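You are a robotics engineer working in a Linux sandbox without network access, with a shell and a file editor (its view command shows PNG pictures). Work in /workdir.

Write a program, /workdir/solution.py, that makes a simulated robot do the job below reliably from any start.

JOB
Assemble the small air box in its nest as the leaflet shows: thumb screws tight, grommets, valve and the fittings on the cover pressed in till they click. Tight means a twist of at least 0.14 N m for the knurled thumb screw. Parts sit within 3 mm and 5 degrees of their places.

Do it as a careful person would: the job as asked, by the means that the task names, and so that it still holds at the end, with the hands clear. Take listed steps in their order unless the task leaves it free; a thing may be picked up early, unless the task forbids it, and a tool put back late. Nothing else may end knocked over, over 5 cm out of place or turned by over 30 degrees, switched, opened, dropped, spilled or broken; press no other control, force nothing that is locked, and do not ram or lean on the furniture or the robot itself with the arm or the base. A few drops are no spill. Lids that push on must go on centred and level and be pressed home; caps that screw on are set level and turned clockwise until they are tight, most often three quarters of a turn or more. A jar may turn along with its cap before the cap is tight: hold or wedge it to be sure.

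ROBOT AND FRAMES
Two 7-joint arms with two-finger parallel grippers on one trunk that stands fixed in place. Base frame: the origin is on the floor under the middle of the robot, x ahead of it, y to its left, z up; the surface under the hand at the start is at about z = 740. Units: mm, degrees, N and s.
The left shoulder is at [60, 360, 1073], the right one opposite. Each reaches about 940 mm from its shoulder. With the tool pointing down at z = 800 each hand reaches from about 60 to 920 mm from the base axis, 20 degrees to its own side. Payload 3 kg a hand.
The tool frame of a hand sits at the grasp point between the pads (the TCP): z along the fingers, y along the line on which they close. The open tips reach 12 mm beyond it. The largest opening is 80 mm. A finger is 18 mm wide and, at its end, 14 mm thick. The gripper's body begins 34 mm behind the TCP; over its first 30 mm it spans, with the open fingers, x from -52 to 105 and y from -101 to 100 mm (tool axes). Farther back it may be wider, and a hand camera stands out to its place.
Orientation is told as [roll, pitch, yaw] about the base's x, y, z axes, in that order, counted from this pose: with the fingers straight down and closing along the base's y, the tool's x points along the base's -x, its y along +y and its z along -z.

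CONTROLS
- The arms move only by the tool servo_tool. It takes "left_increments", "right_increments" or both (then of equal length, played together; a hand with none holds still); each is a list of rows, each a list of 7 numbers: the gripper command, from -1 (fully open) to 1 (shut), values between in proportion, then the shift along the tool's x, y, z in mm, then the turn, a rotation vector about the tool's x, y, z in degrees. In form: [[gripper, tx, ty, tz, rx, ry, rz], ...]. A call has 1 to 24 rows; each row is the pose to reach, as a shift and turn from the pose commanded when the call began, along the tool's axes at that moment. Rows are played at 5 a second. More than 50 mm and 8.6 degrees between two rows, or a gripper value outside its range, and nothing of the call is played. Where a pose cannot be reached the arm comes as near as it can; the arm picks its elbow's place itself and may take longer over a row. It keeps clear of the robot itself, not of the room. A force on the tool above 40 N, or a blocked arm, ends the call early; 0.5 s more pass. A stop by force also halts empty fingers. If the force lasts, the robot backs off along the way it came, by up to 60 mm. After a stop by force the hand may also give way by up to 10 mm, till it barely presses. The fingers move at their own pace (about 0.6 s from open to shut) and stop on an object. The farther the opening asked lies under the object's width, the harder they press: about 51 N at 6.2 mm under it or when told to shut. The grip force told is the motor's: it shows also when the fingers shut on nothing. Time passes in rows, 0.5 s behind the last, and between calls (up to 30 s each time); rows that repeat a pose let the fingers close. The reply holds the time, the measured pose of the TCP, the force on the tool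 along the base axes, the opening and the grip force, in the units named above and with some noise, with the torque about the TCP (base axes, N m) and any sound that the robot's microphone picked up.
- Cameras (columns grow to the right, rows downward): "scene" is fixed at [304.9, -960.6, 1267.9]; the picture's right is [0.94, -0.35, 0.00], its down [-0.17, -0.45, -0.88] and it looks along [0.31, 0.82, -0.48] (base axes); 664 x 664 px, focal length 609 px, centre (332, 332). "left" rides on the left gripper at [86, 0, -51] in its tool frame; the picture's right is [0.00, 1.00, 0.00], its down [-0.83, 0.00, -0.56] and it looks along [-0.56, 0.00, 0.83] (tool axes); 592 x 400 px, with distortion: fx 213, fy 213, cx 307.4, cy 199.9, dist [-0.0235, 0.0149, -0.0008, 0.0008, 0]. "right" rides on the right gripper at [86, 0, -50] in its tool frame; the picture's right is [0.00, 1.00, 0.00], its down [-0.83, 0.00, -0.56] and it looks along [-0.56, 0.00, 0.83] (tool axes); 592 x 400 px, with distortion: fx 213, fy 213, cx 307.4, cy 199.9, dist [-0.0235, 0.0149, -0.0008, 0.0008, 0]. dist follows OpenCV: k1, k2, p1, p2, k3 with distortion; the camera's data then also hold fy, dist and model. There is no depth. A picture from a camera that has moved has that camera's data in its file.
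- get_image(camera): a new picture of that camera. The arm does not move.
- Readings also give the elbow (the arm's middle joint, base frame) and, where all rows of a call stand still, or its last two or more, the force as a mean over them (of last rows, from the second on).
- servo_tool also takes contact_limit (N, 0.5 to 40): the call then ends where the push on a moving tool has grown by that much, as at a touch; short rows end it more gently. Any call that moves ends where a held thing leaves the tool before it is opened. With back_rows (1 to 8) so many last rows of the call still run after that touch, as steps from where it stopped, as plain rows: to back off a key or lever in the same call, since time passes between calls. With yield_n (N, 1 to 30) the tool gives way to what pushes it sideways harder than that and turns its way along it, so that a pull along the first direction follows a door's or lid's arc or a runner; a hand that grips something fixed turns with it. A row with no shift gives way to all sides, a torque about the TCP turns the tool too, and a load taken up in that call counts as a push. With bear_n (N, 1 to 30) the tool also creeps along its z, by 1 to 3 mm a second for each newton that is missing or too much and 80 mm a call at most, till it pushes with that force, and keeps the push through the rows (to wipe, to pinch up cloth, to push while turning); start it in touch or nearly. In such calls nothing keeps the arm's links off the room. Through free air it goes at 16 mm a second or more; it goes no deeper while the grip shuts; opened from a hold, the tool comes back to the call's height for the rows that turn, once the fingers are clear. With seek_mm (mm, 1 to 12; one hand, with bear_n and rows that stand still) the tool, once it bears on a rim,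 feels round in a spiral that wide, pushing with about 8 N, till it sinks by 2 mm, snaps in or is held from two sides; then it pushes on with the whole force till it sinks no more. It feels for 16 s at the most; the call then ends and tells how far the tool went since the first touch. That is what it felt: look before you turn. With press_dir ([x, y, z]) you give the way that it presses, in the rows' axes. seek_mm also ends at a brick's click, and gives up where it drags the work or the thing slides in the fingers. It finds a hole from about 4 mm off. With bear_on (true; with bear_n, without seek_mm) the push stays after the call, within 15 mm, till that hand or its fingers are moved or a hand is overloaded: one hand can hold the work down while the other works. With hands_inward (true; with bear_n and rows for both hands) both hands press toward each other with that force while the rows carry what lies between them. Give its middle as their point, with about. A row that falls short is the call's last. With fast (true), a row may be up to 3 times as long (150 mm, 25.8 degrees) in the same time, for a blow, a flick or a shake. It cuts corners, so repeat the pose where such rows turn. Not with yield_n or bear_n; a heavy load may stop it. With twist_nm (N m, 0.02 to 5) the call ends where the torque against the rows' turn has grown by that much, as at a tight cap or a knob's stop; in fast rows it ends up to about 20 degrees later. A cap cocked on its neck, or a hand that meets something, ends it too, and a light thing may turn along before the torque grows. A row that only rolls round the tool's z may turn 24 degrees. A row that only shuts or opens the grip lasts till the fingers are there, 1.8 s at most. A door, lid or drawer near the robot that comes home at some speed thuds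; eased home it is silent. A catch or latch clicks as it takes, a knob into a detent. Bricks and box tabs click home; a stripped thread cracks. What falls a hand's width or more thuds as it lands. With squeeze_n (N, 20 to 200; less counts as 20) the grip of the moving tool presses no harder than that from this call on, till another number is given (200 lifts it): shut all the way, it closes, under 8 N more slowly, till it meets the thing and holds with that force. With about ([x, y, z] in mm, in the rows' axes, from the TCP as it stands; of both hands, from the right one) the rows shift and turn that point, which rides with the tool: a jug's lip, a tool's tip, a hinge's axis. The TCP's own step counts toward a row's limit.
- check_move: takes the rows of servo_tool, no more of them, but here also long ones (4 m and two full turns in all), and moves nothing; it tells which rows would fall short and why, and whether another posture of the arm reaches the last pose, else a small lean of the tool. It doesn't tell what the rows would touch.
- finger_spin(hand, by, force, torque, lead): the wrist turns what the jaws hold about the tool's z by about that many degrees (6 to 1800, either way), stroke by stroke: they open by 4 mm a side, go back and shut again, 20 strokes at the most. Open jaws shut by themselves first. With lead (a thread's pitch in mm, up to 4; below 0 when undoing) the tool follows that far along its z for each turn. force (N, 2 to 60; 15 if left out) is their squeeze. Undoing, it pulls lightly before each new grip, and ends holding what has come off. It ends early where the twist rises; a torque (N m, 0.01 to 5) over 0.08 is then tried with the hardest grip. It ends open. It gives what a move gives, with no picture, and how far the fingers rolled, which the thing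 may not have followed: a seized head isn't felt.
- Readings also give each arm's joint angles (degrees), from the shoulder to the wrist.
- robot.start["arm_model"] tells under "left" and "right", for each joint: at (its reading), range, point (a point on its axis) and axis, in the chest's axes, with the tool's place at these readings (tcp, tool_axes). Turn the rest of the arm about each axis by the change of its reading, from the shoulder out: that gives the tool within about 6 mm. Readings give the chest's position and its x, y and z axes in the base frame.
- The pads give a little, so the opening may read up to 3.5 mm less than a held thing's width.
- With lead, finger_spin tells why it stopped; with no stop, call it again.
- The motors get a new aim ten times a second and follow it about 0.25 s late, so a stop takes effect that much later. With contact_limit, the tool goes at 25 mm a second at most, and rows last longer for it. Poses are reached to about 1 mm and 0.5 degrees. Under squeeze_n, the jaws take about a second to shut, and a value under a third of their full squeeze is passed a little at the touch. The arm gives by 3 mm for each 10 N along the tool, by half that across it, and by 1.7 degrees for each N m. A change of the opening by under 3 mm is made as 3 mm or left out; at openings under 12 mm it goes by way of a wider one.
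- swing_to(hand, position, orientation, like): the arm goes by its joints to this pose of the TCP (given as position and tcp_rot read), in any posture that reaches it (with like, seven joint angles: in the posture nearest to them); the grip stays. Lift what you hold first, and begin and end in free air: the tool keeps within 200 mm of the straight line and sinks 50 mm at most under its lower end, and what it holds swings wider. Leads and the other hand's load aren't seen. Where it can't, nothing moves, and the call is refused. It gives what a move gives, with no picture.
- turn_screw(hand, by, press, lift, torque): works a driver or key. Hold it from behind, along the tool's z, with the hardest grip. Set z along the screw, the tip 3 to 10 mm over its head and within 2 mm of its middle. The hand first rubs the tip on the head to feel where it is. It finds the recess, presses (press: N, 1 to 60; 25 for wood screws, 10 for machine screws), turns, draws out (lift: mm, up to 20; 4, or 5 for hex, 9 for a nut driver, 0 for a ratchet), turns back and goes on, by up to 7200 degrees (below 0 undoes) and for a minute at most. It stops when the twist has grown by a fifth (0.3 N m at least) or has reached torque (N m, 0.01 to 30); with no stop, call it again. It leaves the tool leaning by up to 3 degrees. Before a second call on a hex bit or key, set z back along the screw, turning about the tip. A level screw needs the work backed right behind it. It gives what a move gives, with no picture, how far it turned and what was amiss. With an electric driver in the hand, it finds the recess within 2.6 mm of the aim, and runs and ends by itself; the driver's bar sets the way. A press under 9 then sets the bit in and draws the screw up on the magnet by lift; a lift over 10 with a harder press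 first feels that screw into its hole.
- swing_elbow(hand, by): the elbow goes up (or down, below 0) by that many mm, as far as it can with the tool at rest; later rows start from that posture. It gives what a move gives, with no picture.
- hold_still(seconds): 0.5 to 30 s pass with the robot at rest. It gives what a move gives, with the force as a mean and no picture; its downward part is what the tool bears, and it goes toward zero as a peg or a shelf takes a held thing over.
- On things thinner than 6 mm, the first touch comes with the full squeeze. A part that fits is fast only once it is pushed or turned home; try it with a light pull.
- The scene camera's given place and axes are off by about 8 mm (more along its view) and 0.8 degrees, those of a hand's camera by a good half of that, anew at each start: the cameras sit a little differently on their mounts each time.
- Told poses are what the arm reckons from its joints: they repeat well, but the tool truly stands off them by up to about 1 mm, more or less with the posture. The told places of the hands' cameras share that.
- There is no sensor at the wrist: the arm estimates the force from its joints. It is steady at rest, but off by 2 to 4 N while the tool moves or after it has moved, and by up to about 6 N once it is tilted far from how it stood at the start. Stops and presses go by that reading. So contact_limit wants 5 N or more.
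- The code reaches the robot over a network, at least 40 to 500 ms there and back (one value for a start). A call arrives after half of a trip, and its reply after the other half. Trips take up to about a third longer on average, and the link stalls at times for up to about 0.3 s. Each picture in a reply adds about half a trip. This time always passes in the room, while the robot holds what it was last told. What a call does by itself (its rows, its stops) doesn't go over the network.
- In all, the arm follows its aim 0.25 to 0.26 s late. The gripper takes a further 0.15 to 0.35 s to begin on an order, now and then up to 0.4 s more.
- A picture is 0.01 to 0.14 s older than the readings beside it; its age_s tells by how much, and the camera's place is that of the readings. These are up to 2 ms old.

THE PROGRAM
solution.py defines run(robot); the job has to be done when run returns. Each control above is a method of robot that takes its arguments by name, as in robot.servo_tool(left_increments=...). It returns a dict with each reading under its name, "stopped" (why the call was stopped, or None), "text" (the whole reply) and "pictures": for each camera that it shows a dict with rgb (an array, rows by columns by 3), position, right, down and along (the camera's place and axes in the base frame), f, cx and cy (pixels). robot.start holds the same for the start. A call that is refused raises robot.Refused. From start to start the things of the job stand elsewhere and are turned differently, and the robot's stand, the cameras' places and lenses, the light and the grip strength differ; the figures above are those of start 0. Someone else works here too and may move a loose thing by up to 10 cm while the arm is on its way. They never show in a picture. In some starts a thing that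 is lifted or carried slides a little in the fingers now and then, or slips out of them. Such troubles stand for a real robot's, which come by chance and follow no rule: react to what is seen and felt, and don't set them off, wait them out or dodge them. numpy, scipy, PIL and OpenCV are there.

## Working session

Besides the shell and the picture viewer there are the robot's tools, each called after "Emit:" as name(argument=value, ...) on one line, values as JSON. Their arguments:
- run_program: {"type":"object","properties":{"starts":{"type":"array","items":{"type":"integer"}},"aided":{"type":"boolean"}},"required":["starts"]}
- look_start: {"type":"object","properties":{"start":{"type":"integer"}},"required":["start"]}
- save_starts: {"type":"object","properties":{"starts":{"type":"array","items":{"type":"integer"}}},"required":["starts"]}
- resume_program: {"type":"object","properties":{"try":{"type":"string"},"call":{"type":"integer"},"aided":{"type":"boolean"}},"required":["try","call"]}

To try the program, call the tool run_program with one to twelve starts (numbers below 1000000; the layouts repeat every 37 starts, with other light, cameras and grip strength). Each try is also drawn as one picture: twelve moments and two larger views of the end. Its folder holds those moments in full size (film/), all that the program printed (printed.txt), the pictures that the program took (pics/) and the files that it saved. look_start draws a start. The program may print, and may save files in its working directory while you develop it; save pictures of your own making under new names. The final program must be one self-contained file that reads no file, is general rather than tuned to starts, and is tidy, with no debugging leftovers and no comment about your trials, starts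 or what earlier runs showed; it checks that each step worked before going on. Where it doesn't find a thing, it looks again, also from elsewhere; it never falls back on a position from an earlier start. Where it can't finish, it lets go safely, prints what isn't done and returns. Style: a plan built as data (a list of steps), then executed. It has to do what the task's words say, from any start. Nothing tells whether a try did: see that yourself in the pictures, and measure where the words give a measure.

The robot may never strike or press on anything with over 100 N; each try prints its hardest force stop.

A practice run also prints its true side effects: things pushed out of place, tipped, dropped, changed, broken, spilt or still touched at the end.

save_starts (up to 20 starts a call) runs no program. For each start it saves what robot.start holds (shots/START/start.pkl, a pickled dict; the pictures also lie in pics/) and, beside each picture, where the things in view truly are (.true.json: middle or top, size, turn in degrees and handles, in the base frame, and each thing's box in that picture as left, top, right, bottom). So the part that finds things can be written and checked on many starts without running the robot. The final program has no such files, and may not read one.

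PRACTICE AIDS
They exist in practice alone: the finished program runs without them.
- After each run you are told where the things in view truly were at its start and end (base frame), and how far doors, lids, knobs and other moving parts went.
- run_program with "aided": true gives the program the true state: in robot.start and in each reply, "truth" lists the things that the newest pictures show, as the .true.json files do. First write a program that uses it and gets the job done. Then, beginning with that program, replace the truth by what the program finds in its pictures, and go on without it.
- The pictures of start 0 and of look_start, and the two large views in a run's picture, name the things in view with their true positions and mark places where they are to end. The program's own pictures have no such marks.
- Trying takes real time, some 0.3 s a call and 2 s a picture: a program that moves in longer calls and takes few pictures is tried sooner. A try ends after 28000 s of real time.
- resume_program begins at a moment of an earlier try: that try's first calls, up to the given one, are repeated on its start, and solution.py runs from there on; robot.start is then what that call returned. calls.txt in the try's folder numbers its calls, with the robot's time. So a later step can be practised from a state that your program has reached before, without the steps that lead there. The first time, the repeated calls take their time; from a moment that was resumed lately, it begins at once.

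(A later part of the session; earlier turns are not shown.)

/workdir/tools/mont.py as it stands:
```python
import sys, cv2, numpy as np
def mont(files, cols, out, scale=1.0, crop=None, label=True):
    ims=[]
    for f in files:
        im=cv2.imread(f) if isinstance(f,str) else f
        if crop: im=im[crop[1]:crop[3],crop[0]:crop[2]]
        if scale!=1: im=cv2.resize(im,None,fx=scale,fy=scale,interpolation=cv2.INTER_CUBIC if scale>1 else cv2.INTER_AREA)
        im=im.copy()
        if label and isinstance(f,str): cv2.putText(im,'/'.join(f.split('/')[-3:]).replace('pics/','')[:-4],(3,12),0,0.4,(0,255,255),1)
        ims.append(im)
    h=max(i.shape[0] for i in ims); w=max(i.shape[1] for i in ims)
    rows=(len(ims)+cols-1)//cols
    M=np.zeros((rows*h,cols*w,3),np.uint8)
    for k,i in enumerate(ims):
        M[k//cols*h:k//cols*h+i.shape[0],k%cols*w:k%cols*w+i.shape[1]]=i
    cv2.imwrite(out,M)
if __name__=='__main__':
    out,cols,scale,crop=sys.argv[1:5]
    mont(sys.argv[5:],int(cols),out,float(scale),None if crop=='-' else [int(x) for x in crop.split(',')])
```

```bash
cd /workdir && cut -c1-220 runs/027_start0/log.txt | head -330
```

```text
[90 124s]   stock(44 views): cover[ 539.4 -383.2  768.8] t0 s0.66 grid[715.  355.5 744.5] t0 s0.49 filter[417.7 271.5 758. ] t0 s0.64 cap[ 754.3 -384.9  765.4] t0 s0.74 valve[625.2 108.  749. ] t0 s0.68 bung[ 748.7 -320.
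[90 124s] leaflet [(array([  0.6, 237.3,   0. ]), np.float64(0.74))]
[90 124s] mounts (array([-2.1, -0. , -2.3]), array([0.1, 0.1, 0.2]), array([-0.5, -0.3, -0.3])) (array([ 1.3,  4.3, -7.9]), array([ 0. , -0.4,  0.1]), array([ 0.5,  0.3, -0.2]))
[91 141s] STEP 0 fit_part grommet cpu 20
[99 154s]   measured grommet[522.9 140.  749. ] t0 s0.62 local [-189.6  -87.5    9. ] moved 0.4 0 (was s0.76)
[99 154s]   way L w22/36 u0y165-u0y-90 t0 (0.1/0.1)
[106 170s]     feel 0.1 z759.6 xy[-0.3  0.3] 
[109 173s]     load [-0.  -0.2  0.7] [-0.2  3.5  0. ] s0.31 w18.3 gf4.1
[109 173s]   insert
[112 179s]     load [-0.1  0.1  0.1] [ 0.  -0.9  0. ] s0.35 w18.3 gf3.3
[112 179s]     sighted housing [ 0.2 -0.3 -0.6] 0.2 s0.43 n1
[114 184s]     feel 0.2 z778.6 xy[-0.1  0.1] 
[116 186s]   released at [-117.6  -34.2   18.1] tilt 0.3
[116 186s]   press, top at 787.0
[119 192s]     feel 5.6 z788.6 xy[-0.  -0.4] touch
[120 192s]      heard snap
[120 194s]     bear(30, 8) d[ 0.6  0.1 -1.5] z787.1 F[-9.9  6.5 30. ]
[122 196s] STEP 1 fit_part grommet cpu 22
[130 214s]   measured grommet[715.  353.7 757.6] t0 s0.60 local [-403.3  104.7   17.6] moved 0.7 0 (was s0.58)
[130 214s]   way L w22/36 d0y-45-u0y-90 t0 (0.1/0.1)
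[136 226s]     feel 0.2 z768.3 xy[ 0.1 -0.3] 
[139 229s]     load [0.  0.3 0.4] [-0.1  1.8  0. ] s0.28 w18.5 gf4.3
[139 229s]   insert
[142 234s]     load [-0.1 -0.2 -0.8] [ 0.4 -0.9 -0. ] s0.22 w20.4 gf13.9
[142 234s]     sighted housing [ 0.  -0.6  0.2] 0.0 s0.62 n1
[145 237s]     load [ 0.2 -0.2  0.9] [ 0.  -1.7 -0. ] s0.27 w21.2 gf27.4
[145 237s]     sighted housing [-0.1 -0.6  0.2] 0.0 s0.59 n1
[148 242s]     feel -0.1 z778.8 xy[ 0.3 -0.1] 
[150 245s]   released at [118.7 -33.7  18.6] tilt 0.3
[150 245s]   press, top at 787.0
[153 250s]     feel 5.3 z788.3 xy[ 0.  -0.2] touch
[154 250s]      heard snap
[154 252s]     bear(30, 8) d[ 0.2  0.1 -1.2] z787.1 F[-10.5  12.3  30.8]
[156 255s] STEP 2 fit_part grommet cpu 24
[165 273s]   measured grommet[ 818.8 -208.1  759. ] t30 s0.55 local [158.5 208.3  19. ] moved 0.6 2 (was s0.59)
[165 273s]   way R* w23/35 d19y-29-u2y6 t30 (1.4/3.8)
[171 296s]     feel 0.4 z769.5 xy[-0.4 -0.5] 
[173 298s]      stopped: stopped in row 3 (right hand): the held thing left the tool; the commanded pose is now the measured one
[173 299s] !! fit_part: the right arm stopped: stopped in row 3 (right hand): the held thing left the tool; the commanded pose is now the measured one
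[175 300s]     load [-0.1 -0.2  0.2] [0.6 2.3 0.1] s0.39 w19.4 gf3.0
[175 300s]   set_down
[179 314s]     feel 0.3 z760.6 xy[0.1 0.1] 
[181 316s]   released at [ -94.1 -201.7    2.4] tilt 29.3
[189 331s]   measured grommet[416.2  35.2 746.2] t59 s0.26 local [ -84.9 -194.3    6.2] moved 8.6 31 (was s0.39)
[189 331s] !! fit_part: the grommet is not where it was thought to be
[190 332s]   search grommet [410.6  40.5 750.3]
[208 364s]   measured bush[491.4 -79.4 752.5] t0 s0.64 local [  29.8 -119.    12.5] moved 0.5 0 (was s0.52)
[208 364s]   stock(8 views): grommet[416.3  28.8 753. ] t180 s0.35 | missing []
[215 379s]   measured grommet[415.1  30.8 749.8] t86 s0.54 local [ -80.5 -195.3    9.8] moved 4.0 94 (was s0.35)
[215 379s]   way R w22/36 d19y124-u68y-75 t0 (0.3/2.1)
[223 399s]     feel -0.1 z758.2 xy[-0.  -0.1] 
[226 402s]     load [-0.1  0.   0.1] [-0.  -0.5 -0. ] s0.50 w16.7 gf5.1
[226 402s]   insert
[230 411s]     load [ 0.2 -0.2 -0. ] [ 0.  -1.4  0. ] s0.69 w18.6 gf15.3
[230 411s]     sighted housing [-0.1 -0.6  0.4] 0.3 s0.69 n1
[234 418s]     feel 0.5 z779.2 xy[-0.1 -0.8] 
[236 420s]   released at [119.1  34.4  19.4] tilt 0.2
[236 420s]   press, top at 787.0
[240 431s]     feel 5.4 z788.4 xy[-0.6  0.6] touch
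[241 431s]      heard snap
[241 433s]     bear(30, 8) d[-0.1  0.1 -1.2] z787.2 F[-14.   -1.9  31.5]
[243 435s] STEP 3 fit_part bush cpu 42
[253 455s]   measured bush[ 645.6 -215.2  752.5] t0 s0.76 local [165.6  35.2  12.5] moved 0.2 0 (was s0.69)
[253 455s]   way R w13/27 u0y120-d0y90 t0 (0.1/0.1)
[258 468s]     feel -0.1 z766.5 xy[0.3 0.4] 
[261 471s]     load [-0.  -0.2 -0.2] [ 0.3 -1.2  0. ] s0.50 w12.7 gf30.3
[261 471s]   insert
[264 475s]     load [-0.1  0.2  0.2] [-0.1 -2.6 -0. ] s0.65 w12.7 gf30.2
[264 475s]     sighted housing [ 0.1 -0.5  0.2] 0.3 s0.66 n1
[268 479s]     load [-0.1 -0.   0.2] [-0.2  0.2 -0. ] s0.62 w12.7 gf30.2
[268 479s]     sighted housing [ 0.2 -0.5  0.2] 0.3 s0.66 n1
[272 485s]     feel 8.4 z799.2 xy[ 0.2 -0.2] touch
[273 485s]      stopped: stopped in row 3 (right hand): it sank and bears again, or is held from two sides; the commanded pose is now the measured one
[273 492s]     bear(10, 3){'seek_mm': 3} d[  0.1   2.3 -11.5] z787.7 F[ 1.4 -0.9  0.4]
[275 495s]   released at [-119.4  -34.    21.1] tilt 0.2
[275 495s]   press, top at 795.5
[278 501s]     feel 3.8 z795.3 xy[0.3 0.5] touch
[279 504s]     bear(12, 8) d[ 0.6  0.4 -0.3] z795.0 F[-2.4 -1.8 10.9]
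[281 506s] STEP 4 fit_part bush cpu 44
[289 523s]   measured bush[491.5 -80.1 752.5] t0 s0.70 local [  30.5 -118.9   12.5] moved 0.9 0 (was s0.52)
[289 523s]   way L w13/27 d0y0-u0y-90 t0 (0.1/0.1)
[297 539s]     feel -0.0 z766.5 xy[0.  0.6] 
[300 543s]     load [-0.1 -0.2 -0.2] [-0.2 -1.8  0. ] s0.61 w12.8 gf30.0
[300 543s]   insert
[303 548s]     load [-0.1  0.   0.3] [-0.  -1.2 -0. ] s0.62 w12.8 gf29.7
[303 548s]     sighted housing [-0.8 -0.7  0.5] -0.1 s0.70 n1
[307 552s]     load [-0.1 -0.1 -0. ] [ 0.1 -0.3 -0. ] s0.62 w12.8 gf30.2
[307 552s]     sighted housing [-1.  -0.8  0.6] -0.1 s0.70 n1
[311 559s]     feel -0.0 z791.2 xy[ 0.5 -0.3] 
[313 562s]   released at [119.2 -34.7  24.6] tilt 0.4
[313 562s]   press, top at 795.5
[316 568s]     feel 4.4 z795.9 xy[0.2 0.4] touch
[317 570s]     bear(12, 8) d[ 0.2 -0.4 -0.1] z795.8 F[-1.1  2.5 11.8]
[319 572s] STEP 5 fit_part bush cpu 45
[327 586s]   measured bush[ 933.2 -365.4  752.5] t0 s0.71 local [315.9 322.6  12.5] moved 0.6 0 (was s0.65)
[327 586s]   way R w13/27 d30y15-d30y105 t0 (1.9/2.1)
[329 588s] !! fit_part: the bush has moved
[336 596s]   measured bush[ 933.2 -363.6  753.1] t4 s0.00 local [314.1 322.7  13.1] moved 1.9 4 (was s0.71)
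[336 596s] !! fit_part: the bush is not where it was thought to be
[336 596s]   search bush [ 933.2 -365.4  752.5]
[353 621s]   measured elbow[ 885.2 -408.   747.3] t92 s0.62 local [358.5 274.6   7.3] moved 0.9 0 (was s0.61)
[353 621s]   measured straightener[ 809.5 -305.9  765.3] t0 s0.67 local [256.3 199.   25.3] moved 0.5 0 (was s0.60)
[353 621s]   stock(8 views): bush[ 844.9 -326.8  745.8] t80 s0.64 | missing []
[360 635s]   measured bush[ 845.  -326.9  745.8] t80 s0.58 local [277.4 234.5   5.8] moved 0.2 2 (was s0.64)
[360 635s]   way R* w15/29 u11y-175-u14y-30 t80 (0.9/1.5)
[367 656s]     feel -0.0 z756.4 xy[-0.4  0.1] 
[370 659s]     load [ 0.  -0.2 -0.4] [ 0.2 -1.1 -1.4] s0.55 w14.3 gf26.8
[370 659s]   set_down
[374 671s]     feel 1.7 z756.1 xy[-0.3 -0.4] touch
[376 674s]   released at [  21.2 -233.6    6.2] tilt 87.2
[384 687s]   measured bush[371.6 -59.9 745.8] t80 s0.66 local [  10.3 -238.8    5.8] moved 1.6 8 (was s0.55)
[384 687s]   way R w13/27 u35y124-d45y105 t0 (0.6/1.2)
[391 701s]     feel 0.4 z756.9 xy[0.2 0.1] 
[394 704s]     load [ 0.1  0.1 -0. ] [-0.1 -2.   0.1] s0.65 w12.7 gf26.1
[394 704s]   insert
[397 710s]     load [0.  0.2 0.4] [-0.1 -2.3  0.1] s0.60 w12.7 gf26.8
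[397 710s]     sighted housing [-0.7 -0.3 -0.6] 0.3 s0.52 n1
[401 714s]     load [-0.1  0.  -0. ] [-0.  -0.9  0. ] s0.58 w12.7 gf26.3
[401 714s]     sighted housing [-0.5 -0.4 -0.1] 0.4 s0.52 n1
[405 720s]     feel 10.7 z801.8 xy[ 0.5 -0.4] touch
[406 720s]      stopped: stopped in row 3 (right hand): it sank and bears again, or is held from two sides; the commanded pose is now the measured one
[406 723s]     bear(10, 3){'seek_mm': 3} d[ -0.8  -1.1 -11.9] z789.9 F[-1.5  0.4  1.9]
[408 726s]   released at [119.4  33.9  22.8] tilt 0.5
[408 726s]   press, top at 795.5
[411 733s]     feel 3.8 z795.3 xy[0.5 0.4] touch
[412 735s]     bear(12, 8) d[ 0.4  0.1 -0.1] z795.2 F[-4.9 -2.3 13.8]
[414 738s] STEP 6 fit_part baffle cpu 59
[421 751s]     sighted cover [ 0.  -0.1  0.5] -0.1 s0.70 n3
[421 751s]   measured baffle[ 625.7 -567.9  751. ] t0 s0.51 local [518.3  15.1  11. ] moved 0.1 0 (was s0.51)
[421 751s]   way R w12/26 d0y16-d0y0 t0 (0.1/0.1)
[427 762s]     feel -0.1 z763.2 xy[-0.2  0.4] 
[430 765s]     load [-0.  -0.2  0.5] [ 0.7 -1.1 -0.1] s0.63 w11.2 gf29.5
[430 765s]   insert
[434 773s]     load [-0.1  0.1 -0.6] [-0.2  0.4  0. ] s0.65 w11.2 gf30.0
[434 773s]     sighted housing [-0.2 -0.8  0.1] -0.0 s0.52 n1
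[438 781s]     feel 0.7 z774.5 xy[-0.4  0.1] 
[440 784s]   released at [-17.2  -0.8  11.3] tilt 0.6
[447 794s]     sighted housing [-0.3 -0.5  0.3] -0.0 s0.65 n3
[447 794s]   seat ok [ 0.4 -1.  -0.2] tilt 0.8 yaw 179.9
[448 795s] STEP 7 fit_part valve cpu 61
[456 812s]   measured valve[625.2 107.4 749. ] t0 s0.66 local [-157.    14.8    9. ] moved 0.6 0 (was s0.68)
[456 812s]   way L w16/30 d7y-120-d8y135 t0 (0.6/1.9)
[463 823s]     feel 0.4 z762.1 xy[ 0.  -0.2] 
[466 826s]     load [-0.1 -0.1 -0.1] [ 0.1  0.6 -0. ] s0.45 w14.5 gf19.2
[466 826s]   insert
[469 832s]     load [-0.1  0.  -0.3] [-0.4  1.8  0.1] s0.53 w14.8 gf21.5
[469 832s]     sighted housing [-0.3 -1.   1. ] 0.3 s0.43 n1
[473 838s]     feel 5.9 z779.7 xy[-0.1  0.2] touch
[474 838s]      stopped: stopped in row 3 (left hand): it sank and bears again, or is held from two sides; the commanded pose is now the measured one
[474 848s]     bear(20, 3){'seek_mm': 3} d[ 2.3  0.1 -6. ] z773.7 F[-0.7 -0.1  0. ]
[476 850s]   released at [-55.  -21.1  12.4] tilt 1.6
[476 850s]   press, top at 782.0
[479 856s]     feel 9.2 z787.2 xy[-0.2 -0.7] touch
[480 856s]      heard snap
[480 856s]      stopped: stopped in row 4 (left hand): the force on the tool passed its limit at 40 N (the readings are from after the stop); the commanded pose is now the measured one
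[480 858s]     bear(30, 8) d[ 0.  -0.2 -4.3] z782.9 F[-0.5  0.1  0.2]
[482 860s] STEP 8 fit_part grid cpu 63
[489 873s]   measured grid[714.7 355.  744.6] t0 s0.50 local [-404.6  104.3    4.6] moved 0.9 0 (was s0.49)
[489 873s]   way L w11/25 d0y83-u0y-90 t0 (0.3/0.3)
[491 876s]     sighted housing [ 0.  -0.7  0.5] -0.0 s0.73 n1
[496 888s]     feel -0.0 z754.5 xy[-0.2  0.3] 
[499 891s]     load [ 0.3 -0.1  0.1] [ 0.  0. -0.] s0.51 w11.2 gf32.9
[499 891s]   insert
[503 899s]     load [0.4 0.1 0.2] [-0.   0.1 -0. ] s0.53 w11.2 gf32.4
[504 904s]     feel 0.6 z789.1 xy[-0.4  0.3] 
[506 907s]   released at [ 0.4 -0.3 34.3] tilt 0.2
[513 919s]     sighted housing [-0.  -1.   0.4] 0.0 s0.66 n3
[513 919s]   seat ok [-0.8 -0.3 -0. ] tilt 0.4 yaw -0.4
[514 920s] STEP 9 fit_part filter cpu 64
[520 932s]   measured filter[417.4 270.9 758.3] t1 s0.61 local [-320.5 -193.    18.3] moved 0.6 1 (was s0.64)
[520 932s]   way L w10/24 u16y-96-u15y-90 t0 (0.2/0.3)
[522 936s]     sighted housing [-0.1 -1.   0.5] 0.0 s0.71 n1
[528 946s]     feel 2.7 z778.7 xy[-0.   0.1] touch
[528 946s] !! fit_part: the hand met something on its way to the filter
[538 969s]   measured filter[417.7 272.1 758.3] t0 s0.71 local [-321.7 -192.6   18.3] moved 1.2 1 (was s0.61)
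[538 969s]   way L w10/24 d15y-96-d15y-90 t0 (0.4/0.5)
[541 978s]     sighted housing [ 0.  -1.   0.5] -0.0 s0.75 n1
[547 985s]      stopped: stopped in row 14 (left hand): the force on the tool passed its limit at 40 N (the readings are from after the stop); the commanded pose is now the measured one
[547 988s]     feel 2.3 z778.3 xy[ 0.3 -1.3] touch
[547 988s] !! fit_part: the hand met something on its way to the filter
[555 999s]   measured filter[417.1 271.4 758.4] t0 s0.71 local [-321.1 -193.2   18.4] moved 0.9 0 (was s0.71)
[555 999s]   way R w10/24 d0y84-d0y90 t0 (0.5/0.5)
[559 1011s]     sighted housing [0.5 0.1 0.3] 0.0 s0.73 n1
[565 1022s]     feel 0.6 z776.3 xy[0.1 0.3] 
[568 1025s]     load [-0.5 -0.  -0. ] [-0.5  0.1 -0. ] s0.73 w11.6 gf31.3
[568 1025s]   insert
[571 1030s]     load [ 0.1 -0.1 -0. ] [0.1 0.  0. ] s0.71 w11.6 gf32.0
[575 1037s]     feel 0.6 z820.5 xy[-0.  -0.4] 
[577 1040s]   released at [ 0.2  0.4 44.5] tilt 0.1
[584 1053s]     sighted housing [ 0.6 -0.  -0.2] 0.0 s0.65 n3
[584 1053s]   seat ok [ 0.3 -0.6  0.4] tilt 0.1 yaw -179.6
[585 1055s] STEP 10 fit_part cover cpu 67
[591 1066s]   measured cover[ 539.5 -383.5  769.2] t0 s0.61 local [333.9 -71.1  29.2] moved 0.2 0 (was s0.66)
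[591 1066s]   way R w44/58 d0y26-u0y-180 t0 (0.2/0.2)
[593 1071s]     sighted housing [ 0.2  0.6 -0.2] 0.0 s0.60 n1
[599 1083s]     feel -0.5 z793.5 xy[-0.5 -0.6] 
[602 1086s]     load [-0.9 -0.1 -0.5] [ 0.5 -0.3 -0.1] s0.55 w45.6 gf50.8
[602 1086s]   insert
[605 1094s]     load [-0.  -0.2 -0.1] [0.2 0.3 0.1] s0.56 w45.6 gf50.9
[609 1100s]     feel 1.6 z856.5 xy[0.3 0.3] 
[611 1102s]   released at [-1.3  0.4 63.8] tilt 0.4
[618 1110s]     sighted housing [ 0.2 -0.2  0.3] -0.0 s0.58 n3
[618 1110s]   seat ok [-1.2  0.2  0.2] tilt 0.1 yaw 0.3
[619 1112s] STEP 11 fit_part screw cpu 69
[626 1124s]   measured screw[ 798.6 -122.3  764.5] t0 s0.60 local [ 72.7 188.2  24.5] moved 0.9 0 (was s0.62)
[626 1124s]   way R w21/35 u8y135-u7y120 t0 (0.1/0.1)
[632 1136s]     feel -0.5 z785.8 xy[-0.7  0.3] 
[635 1138s]     load [ 0.  -0.4  0.1] [ 1.2 -0.4  0.2] s0.59 w20.6 gf38.7
[635 1138s]   insert
[638 1142s]     load [ 0.1 -0.1  0.1] [0.5 2.1 0.1] s0.63 w20.6 gf39.0
[638 1142s]     sighted cover [0.1 0.5 0.2] 0.0 s0.59 n1
[642 1146s]     load [ 0.1  0.  -0.2] [-0.   0.2 -0. ] s0.63 w20.6 gf39.0
[642 1146s]     sighted cover [-0.   0.3  0.4] -0.0 s0.60 n1
[646 1150s]      heard pop
[646 1153s]     feel 0.1 z845.3 xy[-0.5 -1.8] touch
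[647 1153s]      heard pop
[648 1156s]   released at [69.9 77.1 62.5] tilt 0.2
[649 1156s] STEP 12 run_down screw cpu 71
[652 1159s]     sighted cover [ 0.4 -0.2  0.3] -0.7 s0.57 n1
[656 1166s]     feel -0.3 z846.0 xy[ 0.4 -0.3] 
[657 1166s]      heard pop
[657 1166s]      stopped: it has come off its thread and is still held
[657 1169s]     spin 1.0 z846.0
[658 1169s]      stopped: it has come off its thread and is still held
[658 1173s]     spin 11.0 z846.0
[659 1173s]      stopped: it has come off its thread and is still held
[659 1176s]     spin 1.0 z846.0
[660 1176s]      stopped: it has come off its thread and is still held
[660 1179s]     spin 11.0 z846.1
[660 1179s] !! run_down: a screw does not draw tight
[663 1181s]     sighted cover [0.  0.1 0. ] -1.0 s0.51 n1
[667 1188s]     feel -0.4 z845.6 xy[-0.2 -0.4] 
[668 1188s]      stopped: it has come off its thread and is still held
[668 1192s]     spin 11.0 z846.1
[669 1192s]      stopped: it has come off its thread and is still held
[669 1195s]     spin 1.0 z846.1
[670 1195s]      stopped: it has come off its thread and is still held
[670 1198s]     spin 11.0 z846.2
[671 1198s]      stopped: it has come off its thread and is still held
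[671 1201s]     spin 2.0 z846.2
[671 1201s] !! run_down: a screw does not draw tight
[675 1205s]     sighted cover [ 0.4 -0.9  0.2] -0.7 s0.53 n1
[679 1211s]     feel 0.6 z846.9 xy[0.1 0.4] 
[680 1211s]      stopped: it has come off its thread and is still held
[680 1215s]     spin 11.0 z846.8
[681 1215s]      stopped: it has come off its thread and is still held
[681 1218s]     spin 1.0 z846.9
[682 1218s]      stopped: it has come off its thread and is still held
[682 1222s]     spin 11.0 z847.0
[683 1222s]      heard snap
[683 1222s]      stopped: it has come off its thread and is still held
[683 1225s]     spin 1.0 z847.0
[683 1225s] !! run_down: a screw does not draw tight
[684 1225s]      heard pop
[687 1229s]     sighted cover [ 0.7 -1.3  0.4] -0.6 s0.51 n1
[691 1235s]     feel 0.5 z847.0 xy[-0.1 -0.2] 
[692 1235s]      stopped: it has come off its thread and is still held
[692 1239s]     spin 11.0 z847.0
[693 1239s]      stopped: it has come off its thread and is still held
[693 1242s]     spin 1.0 z846.8
[694 1242s]      stopped: it has come off its thread and is still held
[694 1245s]     spin 11.0 z846.8
[695 1245s]      stopped: it has come off its thread and is still held
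[695 1248s]     spin 1.0 z846.8
[695 1248s] !! run_down: a screw does not draw tight
[699 1252s]     sighted cover [ 0.2 -0.4  0.2] -0.4 s0.47 n1
[703 1258s]     feel -0.3 z845.9 xy[-0.2  0.8] 
[704 1258s]      stopped: it has come off its thread and is still held
[704 1263s]     spin 11.0 z846.1
[705 1263s]      stopped: it has come off its thread and is still held
[705 1266s]     spin 2.0 z846.1
[706 1266s]      stopped: it has come off its thread and is still held
[706 1269s]     spin 11.0 z846.1
[707 1269s]      heard snap
[707 1269s]      stopped: it has come off its thread and is still held
[707 1272s]     spin 1.0 z846.1
[707 1272s] !! run_down: a screw does not draw tight
[708 1272s]      heard pop
[710 1274s]     sighted cover [ 0.2 -0.3  0.8] -0.2 s0.45 n1
[714 1280s]     feel 0.7 z847.5 xy[-0.2 -0.1] 
[715 1280s]      stopped: it has come off its thread and is still held
[715 1285s]     spin 11.0 z847.7
[716 1285s]      stopped: it has come off its thread and is still held
[716 1288s]     spin 2.0 z847.7
[717 1288s]      stopped: it has come off its thread and is still held
[717 1291s]     spin 11.0 z847.8
[718 1291s]      stopped: it has come off its thread and is still held
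[718 1294s]     spin 1.0 z847.8
[718 1294s] !! run_down: a screw does not draw tight
[721 1296s]     sighted cover [-0.  -0.8  0.4] -0.1 s0.48 n1
[723 1300s]     feel 0.1 z846.5 xy[0.7 0.3] 
[724 1300s]      stopped: it has come off its thread and is still held
[724 1305s]     spin 11.0 z846.7
[725 1305s]      stopped: it has come off its thread and is still held
[725 1308s]     spin 1.0 z846.7
[726 1308s]      stopped: it has come off its thread and is still held
[726 1311s]     spin 11.0 z846.7
[727 1311s]      stopped: it has come off its thread and is still held
[727 1314s]     spin 1.0 z846.7
[727 1314s] !! run_down: a screw does not draw tight
[730 1316s]     sighted cover [ 0.  -0.4 -0.1] -0.2 s0.54 n1
[734 1322s]     feel 0.6 z846.5 xy[ 0.3 -0.1] 
[735 1322s]      stopped: it has come off its thread and is still held
[735 1327s]     spin 11.0 z847.1
[736 1327s]      stopped: it has come off its thread and is still held
[736 1330s]     spin 2.0 z847.2
[737 1330s]      stopped: it has come off its thread and is still held
[737 1333s]     spin 11.0 z847.3
[738 1333s]      stopped: it has come off its thread and is still held
[738 1336s]     spin 1.0 z847.3
[738 1336s] !! run_down: a screw does not draw tight
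[741 1342s] !! FAILED at 12 t=1342 cpu=73 mem=328
```

```bash
cd /workdir && cat src/30_view.py src/25_parts.py
```

```text
# ------------------------------------------------------------------ pictures

def sample(image, uv, how=cv2.INTER_LINEAR):
    """The image's values at pixel positions (0 outside it)."""
    at = np.asarray(uv, "f4").reshape(-1, 2)
    padded = np.pad(at, ((0, -len(at) % 256 or 256), (0, 0))).reshape(-1, 256, 2)
    values = cv2.remap(image, padded, None, how).reshape(-1, *image.shape[2:])
    return values[:len(at)].reshape(uv.shape[:-1] + image.shape[2:])


class Rig:
    """The corrections to an arm's told places: of its camera on the tool, and of the tool in the room."""

    def __init__(self):
        self.mount, self.offset = np.eye(4), np.zeros(3)


class View:
    """A picture from a hand's camera, with the told pose of the tool."""

    def __init__(self, picture, rig, tool, opening):
        self.rgb, self.rig, self.tool, self.opening = picture["rgb"], rig, tool, opening
        u, _, vt = np.linalg.svd(np.array([picture[k] for k in ("right", "down", "along")], float).T)
        self.camera = frame(CAMERA, tool[:3, :3].T @ u @ vt)
        self.f = np.array([picture["f"], picture.get("fy", picture["f"])], float)
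        self.centre = np.array([picture["cx"], picture["cy"]], float)
        self.dist = np.array(picture.get("dist", [0] * 5), float)
        self._edges = self._free = self._colours = None

    @property
    def pose(self):
        pose = self.tool @ self.camera @ self.rig.mount
        pose[:3, 3] += self.rig.offset
        return pose

    @property
    def eye(self):
        return self.pose[:3, 3]

    def from_tool(self):
        """The same view in the frame of the camera's hand."""
        view = copy.copy(self)
        view.tool = frame(-self.rig.offset)
        return view

    def project(self, points):
        pose = self.pose
        q = (points - pose[:3, 3]) @ pose[:3, :3]
        z = np.maximum(q[..., 2], 1e-3)
        x, y = np.clip(q[..., 0] / z, -2.5, 2.5), np.clip(q[..., 1] / z, -2.5, 2.5)
        k1, k2, p1, p2, k3 = self.dist
        r2 = x * x + y * y
        radial = 1 + r2 * (k1 + r2 * (k2 + r2 * k3))
        return np.stack([x * radial + 2 * p1 * x * y + p2 * (r2 + 2 * x * x),
                         y * radial + p1 * (r2 + 2 * y * y) + 2 * p2 * x * y], -1) * self.f + self.centre

    @property
    def free(self):
        """Where the picture is not covered by the camera's own hand."""
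        if self._free is None:
            covered = np.ones(self.rgb.shape[:2], "u1")
            covered[1:352, 1:-1] = 0
            for box in finger_boxes(self.opening):
                corners = self.from_tool().project(np.array(list(itertools.product(*box.T))))
                cv2.fillConvexPoly(covered, cv2.convexHull(np.round(corners).astype("i4")), 1)
            self._free = 1 - cv2.dilate(covered, np.ones((5, 5), "u1"))
        return self._free

    def shows(self, points):
        return sample(self.free, self.project(points), cv2.INTER_NEAREST) > 0

    def edges(self, uv=None):
        """The relative contrast at pixels, as a vector at twice the gradient's angle."""
        if self._edges is None:
            image = cv2.GaussianBlur(self.rgb.astype("f4"), (0, 0), 0.6)
            gx, gy = (cv2.Scharr(image, -1, *d, scale=1 / 32) for d in ((1, 0), (0, 1)))
            doubled = np.dstack([(gx * gx - gy * gy).mean(2), (2 * gx * gy).mean(2)])
            level = cv2.blur(image.mean(2), (5, 5)) + 60
            doubled /= (np.sqrt(np.hypot(doubled[..., 0], doubled[..., 1]) + 1e-6) * level)[..., None]
            self._edges = (doubled * 1e4).astype("i2")
        return (self._edges if uv is None else sample(self._edges, uv)) * np.float32(1e-4)

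    def colours(self, uv=None):
        """The colours at pixels, relative to the bare table in the same light."""
        if self._colours is None:
            image = cv2.GaussianBlur(self.rgb.astype("f4"), (0, 0), 0.7)
            grey = image[:260:4, ::4].reshape(-1, 3)
            grey = grey[grey.min(1) >= min(0.72, np.percentile(grey.min(1) / (grey.max(1) + 1), 90)) * grey.max(1)]
            image /= np.median(grey[grey.sum(1) >= np.percentile(grey.sum(1), 60)], 0) + 1
            light = cv2.morphologyEx(cv2.blur(image.max(2), (5, 5)), cv2.MORPH_CLOSE, np.ones((51, 51), "u1"))
            self._colours = (160 * image / cv2.blur(light, (15, 15)).clip(0.65, 1.2)[..., None]).clip(0, 255).astype("u1")
        return (self._colours if uv is None else sample(self._colours, uv)) / np.float32(160)


FAINT = 0.02        # the relative contrast at which an edge counts half


@dataclass(eq=False)
class Thing:
    kind: str
    shape: Shape
    pose: np.ndarray
    score: float = 0.0

    @property
    def middle(self):
        return place(self.pose, self.shape.middle)

    @property
    def skin(self):
        return place(self.pose, self.shape.skin)

    def at(self, pose):
        return Thing(self.kind, self.shape, pose, self.score)

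    def hides(self, points, eye):
        back = inverse(self.pose)
        sight, middle = unit(points - eye), self.middle - eye
        near = np.flatnonzero((np.linalg.norm(np.cross(sight, middle), axis=1) < self.shape.radius)
                              & (np.linalg.norm(points - eye, axis=1) > np.linalg.norm(middle) - self.shape.radius))
        hidden = np.zeros(len(points), bool)
        hidden[near] = self.shape.hides(place(back, points[near]), place(back, eye))
        return hidden


def seen_edges(thing, view, others=()):
    """The thing's edge samples that a view should show, and the weight of each."""
    i, silhouette = thing.shape.outline(place(inverse(thing.pose), view.eye))
    points = place(thing.pose, thing.shape.points[i])
    keep = view.shows(points)
    for other in others:
        keep[keep] = ~other.hides(points[keep], view.eye)
    return i[keep], (thing.shape.lengths[i] * np.where(silhouette, 1.0, 0.6))[keep]


def edge_pixels(thing, view, i):
    """Edge samples as points, pixels, normals in the picture and pixels per mm along those normals."""
    points = place(thing.pose, thing.shape.points[i])
    uv = view.project(points)
    slopes = np.stack([view.project(points + 0.1 * axis) - uv for axis in (X, Y, Z)], -1) * 10
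    along = unit(np.einsum("nij,nj->ni", slopes, thing.shape.tangents[i] @ thing.pose[:3, :3].T))
    normals = np.c_[-along[:, 1], along[:, 0]]
    return points, uv, normals, np.einsum("ni,nij->nj", normals, slopes)


def doubled(normals):
    return np.stack([normals[..., 0] ** 2 - normals[..., 1] ** 2, 2 * normals[..., 0] * normals[..., 1]], -1)


def match_edges(thing, view, i, reach):
    """Looks for each edge sample across its line: its point, pixels per mm, offset in pixels and strength."""
    points, uv, normals, slopes = edge_pixels(thing, view, i)
    steps = np.arange(-np.ceil(reach) - 1, np.ceil(reach) + 2)
    contrast = np.sum(view.edges(uv[:, None] + normals[:, None] * steps[:, None])
                      * doubled(normals)[:, None], -1).clip(0)
    before, here, after = contrast[:, :-2], contrast[:, 1:-1], contrast[:, 2:]
    strength = np.where((here >= before) & (here > after), here ** 2 / (here ** 2 + FAINT ** 2), 0)
    offsets = steps[1:-1] + 0.5 * (after - before) / np.maximum(2 * here - before - after, 1e-6)
    best = np.argmax(strength * (0.3 + here) / (1 + (offsets / (0.6 * reach)) ** 2), axis=1)
    rows = np.arange(len(i))
    return points, slopes, offsets[rows, best].clip(-reach - 1, reach + 1), strength[rows, best]


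def robust_solve(J, offsets, weights, scale, prior, wish=0.0):
    """Least squares with outliers weighed down; prior is each unknown's stiffness toward its wish."""
    x = np.zeros(J.shape[1])
    for _ in range(3):
        w = weights / (1 + ((offsets - J @ x) / scale) ** 2) ** 2
        x = np.linalg.solve(J.T @ (J * w[:, None]) + np.diag(prior), J.T @ (w * offsets) + prior * wish)
    return x


def motion_rows(points, slopes, about):
    """Pixels per mm of shift and per degree of turn about a point."""
    return np.c_[slopes, np.radians(np.cross(points - about, slopes))]


def nudged(T, x, about):
    return shifted(twisted(T, turn(unit(x[3:]), np.linalg.norm(x[3:])), about), x[:3])


ANY_WAY = np.array([1, 1, 1, 0.1, 0.1, 0.1]) * 0.3      # stiffness against shifts and turns in a fit
LEVEL = np.array([0.3, 0.3, 0.3, 1e9, 1e9, 0.03])
RESTING = np.array([0.3, 0.3, 1e9, 1e9, 1e9, 0.03])
SLIDING = np.array([1, 1, 1e9, 1e9, 1e9, 1])
NEARLY = np.array([3, 3, 10, 1e9, 1e9, 3])
IN_JAWS = np.array([6, 3, 1.5, 1, 0.15, 1])             # in the tool frame


def fit(thing, views, others=(), reaches=(6, 4, 3, 2, 1.5), stiff=ANY_WAY, anchor=None):
    """The thing moved onto the edges in the views, and drawn toward the anchor's pose if there is one.
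    Its score is the share of its edges that are there."""
    thing = thing.at(thing.pose)
    others = [o for o in others if o is not thing]
    seen = looked_from = None
    for reach in reaches:
        if seen is None or gap(looked_from, thing.pose)[0] > 3 or gap(looked_from, thing.pose)[1] > 4:
            seen, looked_from = [(v, *seen_edges(thing, v, others)) for v in views], thing.pose
            seen = [s for s in seen if len(s[1]) > 5]
        if not seen:
            thing.score = 0.0
            return thing
        points, slopes, offsets, strength = map(np.concatenate,
                                                zip(*(match_edges(thing, v, i, reach) for v, i, _ in seen)))
        weights = np.concatenate([w for _, _, w in seen])
        J = motion_rows(points, slopes, thing.middle)
        wish = np.r_[anchor.middle - thing.middle, rotvec(anchor.pose[:3, :3] @ thing.pose[:3, :3].T)] if anchor else 0.0
        x = robust_solve(J, offsets, weights * strength, max(0.7 * reach, 1.0), stiff, wish)
        thing.pose = nudged(thing.pose, x, thing.middle)
    thing.score = np.sum(weights * strength * np.exp(-0.5 * ((offsets - J @ x) / 0.8) ** 2)) / (weights.sum() + 15)
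    return thing


def pad_edges():
    """Edges of the dark pads on the open fingers, in the tool frame."""
    lines = np.array([((9, 41.5, 9.4), (9, 47, 9.4)), ((9, 49.1, -4), (9, 49.1, 7)),
                      ((-9, 41.5, -5.2), (-9, 46.5, -5.2)), ((6, 48.2, -5.6), (-7, 48.2, -5.6))])
    a, b = np.concatenate([lines, lines * (1, -1, 1)]).transpose(1, 0, 2)
    points = a + (b - a) * np.linspace(0, 1, 5)[:, None, None]
    return Thing("pads", SimpleNamespace(points=points.reshape(-1, 3), tangents=np.tile(unit(b - a), (5, 1))), np.eye(4))


def calibrate(things, views, reaches=(18, 15, 12, 10, 8, 6, 5, 5, 4, 3, 2, 2, 1.5)):
    """Fits things that rest on the table as one, together with the rigs of the views, which also show the pads."""
    rigs, about, pads = list(dict.fromkeys(v.rig for v in views)), things[0].middle, pad_edges()
    prior = np.concatenate([RESTING] + [[0.5] * 3 + [20.0] * 3 + [100.0] * 3] * len(rigs))
    seen = [(t, v, *seen_edges(t, v, [o for o in things if o is not t])) for t in things for v in views]
    seen, on_pads = [s for s in seen if len(s[2]) > 20], []
    for rig in rigs:
        view = next(v for v in views if v.rig is rig).from_tool()
        view.rgb, view._edges = sum(v.rgb / np.float32(sum(w.rig is rig for w in views)) for v in views if v.rig is rig), None
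        on_pads.append((pads, view, np.arange(len(pads.shape.points)), 100))
    for reach in reaches:
        rows = []
        for thing, view, i, weights in seen + on_pads * (reach < 6):
            if thing is pads:
                view.tool = frame(-view.rig.offset)
            points, slopes, offsets, strength = match_edges(thing, view, i, reach)
            J, k = np.zeros((len(i), len(prior))), 6 + 9 * rigs.index(view.rig)
            J[:, k:k + 6] = -motion_rows(place(inverse(view.pose), points), slopes @ view.pose[:3, :3], 0)
            if thing is not pads:
                J[:, :6], J[:, k + 6:k + 9] = motion_rows(points, slopes, about), -slopes
            rows.append((J, offsets, weights * strength))
        wish = np.concatenate([np.zeros(6)] + [np.r_[np.zeros(6), -rig.offset] for rig in rigs])
        x = robust_solve(*map(np.concatenate, zip(*rows)), max(0.7 * reach, 1.0), prior, wish)
        for thing in things:
            thing.pose = nudged(thing.pose, x[:6], about)
        for rig, step in zip(rigs, x[6:].reshape(-1, 9)):
            rig.mount, rig.offset = rig.mount @ nudged(np.eye(4), step[:6], np.zeros(3)), rig.offset + step[6:]
    for view in views:
        view._free = None

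# --------------------------------------------------------------------- parts
# A part's z points up once it is fitted, and its origin is the middle of its underside.

SIGNS = (1, -1)
LUGS = [(70 * a, 77.1 * b) for a in SIGNS for b in SIGNS]
EARS = [(-118, -34), (118, -34), (118, 34)]
VALVE_BOSS, BUNG_BOSS, ELBOW_BOSS, SENSOR_BOSS, TUBE = (-55.9, -22.1), (-47.3, 27.6), (-57.6, -23.3), (-12.1, -18.1), (46, 0)


def walls(z0, z1, lx, ly, thick):
    """Four unseen walls inside a rectangle."""
    return [slab(z0, z1, lx - 6, thick, at=(0, s * (ly - thick) / 2), drawn=False) for s in SIGNS] \
        + [slab(z0, z1, thick, ly - 6, at=(s * (lx - thick) / 2, 0), drawn=False) for s in SIGNS]


def housing():
    pieces = [slab(0, 7.7, 282, 150.2, 7, colour="steel"), slab(7.7, 9.5, 178, 118, drawn=False),
              slab(59, 62, 195.7, 135.7, 11.8, solid=False), window(62, 174.5, 114.5, 7),
              rod(9.5, 19.3, 19.3, at=VALVE_BOSS), bore(19.3, 10.9, at=VALVE_BOSS),
              rod(-121, -88, 34, T=ALONG_X, at=(-33, 24)), slab(7.7, 22, 10, 20, at=(-96, -5), drawn=False),
              *walls(9.5, 59, 180, 120, 3), *walls(59, 62, 195.7, 135.7, 10.6)]
    for at in LUGS:
        pieces += [rod(45, 62.2, 17.5, at=at, sides=16), bore(62.2, 4.4, at=at, sides=16),
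                   slab(7.7, 24, 30, 10, at=np.sign(at) * (62, 65.5), drawn=False)]
    for x, y in EARS:
        pieces += [rod(21, 24.8, 29.8, at=(x, y)), bore(24.8, 15.5, at=(x, y)),
                   slab(21, 24.8, 28, 25, at=(np.sign(x) * 104, y), drawn=False),
                   slab(24.8, 36, 13, 25, at=(np.sign(x) * 96.5, y), drawn=False)]
    for x, s in itertools.product((-74, -21.2, -14.8, 30, 74), SIGNS):
        pieces.append(slab(9.5, 33.3, 2.7, 7, at=(x, s * 53.8)))
    return pieces


def cover():
    pieces = [slab(0, 7, 195.6, 135.6, 11.7), slab(7, 22.7, 180, 120, 11, taper=5), rod(22.7, 57.6, 44, at=TUBE),
              bore(57.6, 41.2, at=TUBE), slab(22.7, 31.7, 18.3, 24.1, 2, at=SENSOR_BOSS),
              window(31.7, 9.4, 13.5, deep=14, at=SENSOR_BOSS)]
    for at in LUGS:
        pieces += [rod(0, 10, 17.2, at=at, sides=16), bore(10, 6.1, at=at, sides=16)]
    for at in (BUNG_BOSS, ELBOW_BOSS):
        pieces += [rod(22.7, 31.5, 19, 16, at=at, sides=16), bore(31.5, 11.6, at=at, sides=16)]
    return pieces


def grid():
    pieces = [slab(0, 8.6, 171.1, 111.1, 6.7, solid=False), window(8.6, 164.1, 104.1, 3), slab(0, 9, 164, 10.7),
              *walls(0, 8.6, 171.1, 111.1, 3.5)]
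    for s in SIGNS:
        pieces += [slab(0, 8, 2.5, 104, at=(s * 27.9, 0)), slab(0, 6, 1.8, 104, at=(s * 57.6, 0))]
        pieces += [slab(0, 6, 54, 1.8, at=(s * 55, t * 27.8)) for t in SIGNS]
    return pieces


def trays():
    """The two trays that are screwed down behind the nest, in the housing's frame."""
    pieces = [slab(0, 19.3, 289.7, 95.9, 6, at=(0, 165.3)), slab(0, 12.3, 249.8, 95.7, 6, at=(290, 165.2)),
              window(12.3, 114.3, 3.6, deep=12, at=(231.8, 137.1)), window(12.3, 9.6, 13.6, deep=12, at=(198.2, 183.1)),
              bore(12.3, 13, at=(254, 185), sides=16)]
    for y, row in ((142.3, (15, 15, 15, 8.7, 8.7, 8.7)), (188.3, (11, 6.1, 6.1, 6.1, 6.1, 12.9))):
        pieces += [bore(19.3, d, at=(48 * k - 120, y), sides=16) for k, d in enumerate(row)]
    return pieces


def leaflet():
    """The leaflet on its stand, with some of its printed lines."""
    def strip(y0, y1, z):
        return np.array([(210, y1, z), (-210, y1, z), (-210, y0, z), (210, y0, z)])

    sheet = frame((0, 0, 5.3), turn(X, 60))
    return [Piece(strip(-2.5, 200, 0), strip(149, 153, 262.5), drawn=False), window(0, 420, 297, at=(0, 148.5), T=sheet),
            window(0, 402, 87, at=(0, 51.5), T=sheet), window(0, 160.8, 87, at=(-40.2, 51.5), T=sheet)]


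def room():
    """The back wall and the two cartons at it, in the housing's frame."""
    return [slab(0, 500, 1500, 20, at=(0, 447)), slab(0, 119, 142, 180, T=flat(610.3, 321.5, 0, 93.7), colour="card"),
            slab(0, 85, 130, 200, T=flat(-601.2, 330.8, 0, 83), colour="card")]


SHAPES = {
    "housing": Shape(housing(), 3),
    "trays": Shape(trays(), 4),
    "leaflet": Shape(leaflet(), 10),
    "room": Shape(room(), 25),
    "cover": Shape(cover(), 3),
    "grid": Shape(grid(), 3),
    "filter": Shape([slab(0, 19.9, 167.2, 106.2, 4, colour="paper"), slab(19.9, 22.7, 185.8, 125.7, 7.8, solid=False),
                     window(22.7, 161.8, 103.8, 3), *walls(19.9, 22.7, 185.8, 125.7, 11.5),
                     slab(19.9, 22.7, 162, 8, drawn=False), slab(22.7, 36, 50.9, 10.5)], 3),
    "baffle": Shape([slab(0, 21.4, 2.5, 111.5), slab(13.6, 22, 11.5, 39.2)]),
    "grommet": Shape(lathe((10.1, 13), (18, 21.6)) + [bore(18, 9.1)]),
    "bush": Shape(lathe((17.1, 7.2), (25, 13.4)) + [bore(25, 5.4)]),
    "valve": Shape(lathe((8, 9.2), (18, 15.5)) + [bore(18, 8.5)]),
    "screw": Shape(lathe((16.2, 4.9), (32.6, 11), (43, 21.3))),
    "bung": Shape(lathe((8, 10.5), (10, 19), (21, 15.7))),
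    "straightener": Shape(lathe((13.5, 39.2), (26, 11.9))),
    "cap": Shape(lathe((1.5, 55.1), (12, 51.1), (26.2, 41.3))),
    "elbow": Shape(lathe((8, 10.8), (10, 18.7), (27.5, 15.7), (30.5, 15.7, 10.7))
                   + [rod(0, 25.8, 10.6, T=ALONG_X, at=(-21.9, 0))]),
    "sensor": Shape([slab(0, 11.1, 12.6, 8.6), slab(11.1, 24.1, 26, 18.1), slab(14.5, 23.1, 14.1, 14.1, at=(20, 0), colour="blue")]),
}
```

```bash
cd /workdir && ls runs/027_start0 | head -50; ls runs/027_start0/film; cat runs/027_start0/printed.txt | tail -30 | cut -c1-400; sed -n '640,660p' runs/027_start0/calls.txt | cut -c1-250; cat tools/dev.py
```

```text
calls.txt
film
film.png
log.txt
looks.pkl
pics
printed.txt
solution.py
state0.pkl
state1.pkl
state10.pkl
state11.pkl
state12.pkl
state2.pkl
state3.pkl
state4.pkl
state5.pkl
state6.pkl
state7.pkl
state8.pkl
state9.pkl
00_0s.png
01_40s.png
02_78s.png
03_153s.png
04_219s.png
05_316s.png
06_445s.png
07_616s.png
08_799s.png
09_991s.png
10_1159s.png
11_1342s.png
fit_part: the right arm stopped: stopped in row 3 (right hand): the held thing left the tool; the commanded pose is now the measured one
fit_part: the grommet is not where it was thought to be
fit_part: the bush has moved
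fit_part: the bush is not where it was thought to be
fit_part: the hand met something on its way to the filter
fit_part: the hand met something on its way to the filter
run_down: a screw does not draw tight
run_down: a screw does not draw tight
run_down: a screw does not draw tight
run_down: a screw does not draw tight
run_down: a screw does not draw tight
run_down: a screw does not draw tight
run_down: a screw does not draw tight
run_down: a screw does not draw tight
FAILED at 12 t=1342 cpu=73 mem=328
640 1144.8 s servo_tool
641 1145.8 s servo_tool
642 1146.0 s get_image
643 1147.3 s servo_tool
644 1148.4 s servo_tool
645 1149.5 s servo_tool
646 1152.9 s servo_tool
647 1154.4 s servo_tool
648 1155.7 s servo_tool
649 1156.5 s servo_tool
650 1157.7 s servo_tool
651 1159.2 s servo_tool
652 1159.4 s get_image
653 1160.7 s servo_tool
654 1161.7 s servo_tool
655 1162.8 s servo_tool
656 1165.5 s servo_tool
657 1169.4 s finger_spin
658 1172.7 s finger_spin
659 1175.7 s finger_spin
660 1179.0 s finger_spin
import sys,pickle,glob,time,re; sys.path.insert(0,'/workdir/tools')
from mont import mont
for _f in sorted(glob.glob('/workdir/src/[1-8]*.py')): exec(compile(open(_f).read(),_f,'exec'))
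np.set_printoptions(precision=2,suppress=True,linewidth=170)
def load_views(path,mounts=None):
    mounts=mounts or {'left':Rig(),'right':Rig()}; out=[]
    for d in pickle.load(open(path,'rb')):
        v=View(d,mounts[d['side']],frame(d['p'],d['Rt']),d['w']); v.tag=d['tag']; v.side=d['side']; v.raw=d; out.append(v)
    return out,mounts
def overlay(view,things,others=(),focus=None,size=300,pad=1.35,gain=1.0,s=None):
    t=focus or things[0]; uv=view.project(t.skin); uv=uv.clip([0,0],view.rgb.shape[1::-1]); c=(uv.min(0)+uv.max(0))/2; h=max(np.ptp(uv,axis=0).max()/2*pad,12)
    if s: c=np.array(view.rgb.shape[1::-1])/2; k=s; sz=(int(2*c[0]*s),int(2*c[1]*s))
    else: k=size/2/h; sz=(size,size)
    M=np.array([[k,0,sz[0]/2-k*c[0]],[0,k,sz[1]/2-k*c[1]]])
    im=cv2.warpAffine((255*(view.rgb[...,::-1]/255.)**(1/gain)).astype('u1'),M,sz,flags=cv2.INTER_CUBIC)
    for t in things:
        i,w=seen_edges(t,view,[o for o in list(others)+list(things) if o is not t])
        for p in view.project(place(t.pose,t.shape.points[i]))@M[:,:2].T+M[:,2]:
            cv2.circle(im,tuple(np.round(p*8).astype(int)),7,(255,0,255) if t.kind in('elbow',) else (0,255,0),-1,cv2.LINE_AA,3)
    return im
def near_views(t,views,k=8,dmax=260):
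    l=[(np.linalg.norm(v.eye-t.middle),n) for n,v in enumerate(views) if v.shows(t.skin[::7]).mean()>(0.8 if t.shape.radius<45 else 0.4)]
    return [views[n] for d,n in sorted(l)[:k] if d<dmax]
class D:
    def __init__(s,d): s.__dict__.update(d)
def refine(models,reaches=(4,3,3,2,2,1.5,1.5),mounts=(),pr=1.0,quiet=False):
    """models: list of (make,P,fixed,step,[(thing,views,stiff,others)]). Optimises dimensions, poses and (optionally) mounts."""
    from scipy.spatial import cKDTree
    for reach in reaches:
        prior=[]; blocks=[]
        for make,P,fixed,step,inst in models:
            keys=[k for k in P if k not in fixed]
            raw=lambda P:np.vstack([p.edges(step) for p in make(D(P)) if p.drawn])
            sh=Shape(make(D(P)),step); r0=raw(P); idx=cKDTree(r0[:,:12]).query(np.c_[sh.points,sh.tangents,sh.face1,sh.face2])[1]; dP=[]
            for k in keys:
                for e in (1e-5,-1e-5):
                    r=raw({**P,k:P[k]+e})
                    if len(r)==len(r0): break
                dP.append((r[idx,:3]-r0[idx,:3])/e if len(r)==len(r0) else 0*sh.points)
            dP=np.stack(dP,-1) if keys else np.zeros((len(idx),3,0))
            k0=len(prior); prior+=[pr]*len(keys); ii=[]
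            for t,vs,s,o in inst: t.shape=sh; ii.append(len(prior)); prior+=list(s)
            blocks.append((keys,dP,k0,ii))
        m0=len(prior); prior+=([.5]*3+[20.]*3)*len(mounts); prior=np.array(prior); rows=[]
        for (make,P,fixed,step,inst),(keys,dP,k0,ii) in zip(models,blocks):
            for (t,vs,_,oth),n in zip(inst,ii):
                for v in vs:
                    i,w=seen_edges(t,v,oth)
                    if len(i)<6: continue
                    pts,sl,off,st=match_edges(t,v,i,reach); J=np.zeros((len(i),len(prior)),'f4'); J[:,n:n+6]=motion_rows(pts,sl,t.middle)
                    J[:,k0:k0+len(keys)]=np.einsum('ni,nik->nk',sl@t.pose[:3,:3],dP[i])
                    for j,m in enumerate(mounts):
                        if v.mount is m: J[:,m0+6*j:m0+6*j+6]=-motion_rows(place(inverse(v.pose),pts),sl@v.pose[:3,:3],0)
                    rows.append((J,off,w*st))
        J,off,w=map(np.concatenate,zip(*rows)); x=robust_solve(J,off,w,max(.7*reach,1),prior)
        for (make,P,fixed,step,inst),(keys,dP,k0,ii) in zip(models,blocks):
            for (t,_,_,_),n in zip(inst,ii): t.pose=nudged(t.pose,x[n:n+6],t.middle)
            for k,d in zip(keys,x[k0:]): P[k]+=d
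        for j,m in enumerate(mounts): m[:]=m@nudged(np.eye(4),x[m0+6*j:m0+6*j+6],np.zeros(3))
    for make,P,fixed,step,inst in models:
        sh=Shape(make(D(P)),step)
        for t,vs,s,o in inst: t.shape=sh; t.score=fit(t,vs,o,(1.5,),s).score
        if quiet: continue
        print(inst[0][0].kind,' '.join(f'{k}={v:.1f}' for k,v in P.items()))
        for t,_,_,_ in inst: print('   ',t.pose[:3,3],'mid',t.middle,'yaw %.1f tilt %.1f score %.2f'%(heading(t.pose),tilt(t.pose),t.score))
    for m in mounts: print('mount',m[:3,3],rotvec(m[:3,:3]))
    print('median off %.2f'%np.median(abs(off[w>0.3])))
def mk(kind,make,P,pose,step=1.5): return Thing(kind,Shape(make(D(P)),step),pose)
def survey_path(s):
    return sorted(p[:-9]+'views.pkl' for p in glob.glob(f'/workdir/runs/*_start{s}/start.pkl'))[0]
def truth_of(V):
    out=[]
    for v in V:
        t=v.raw.get('truth') or []; t=t['things'] if isinstance(t,dict) else t
        for x in t:
            if not any(o['name']==x['name'] and np.linalg.norm(np.subtract(o['centre'],x['centre']))<4 for o in out): out.append(x)
    return out
def mosaic(V,z=740,s=0.6,box=(250,1080,-720,720)):
    xs=np.arange(box[1],box[0],-1/s); ys=np.arange(box[3],box[2],-1/s); P=np.stack([*np.meshgrid(xs,ys,indexing='ij'),np.full((len(xs),len(ys)),z)],-1)
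    im=np.zeros(P.shape,'u1'); best=np.full(P.shape[:2],1e9)
    for v in V:
        uv=v.project(P).astype('f4'); d=np.where((cv2.remap(v.free,uv,None,0)>0)&((P-v.eye)@v.pose[:3,2]>20),np.linalg.norm(P-v.eye,axis=-1),1e9); m=d<best; best[m]=d[m]; im[m]=cv2.remap(v.rgb,uv,None,1)[m][:,::-1]
    return im
def survey(s):
    M,W=pickle.load(open(f'/workdir/v/large{s}.pkl','rb')); V,M=load_views(survey_path(s),{k:rig_of(m) for k,m in M.items()})
    return V,M,[Thing(k,SHAPES[k],T,1) for k,T in W]

def rig_of(m):
    r=Rig()
    if isinstance(m,tuple): r.mount,r.offset=m
    else: r.mount=m
    return r
```

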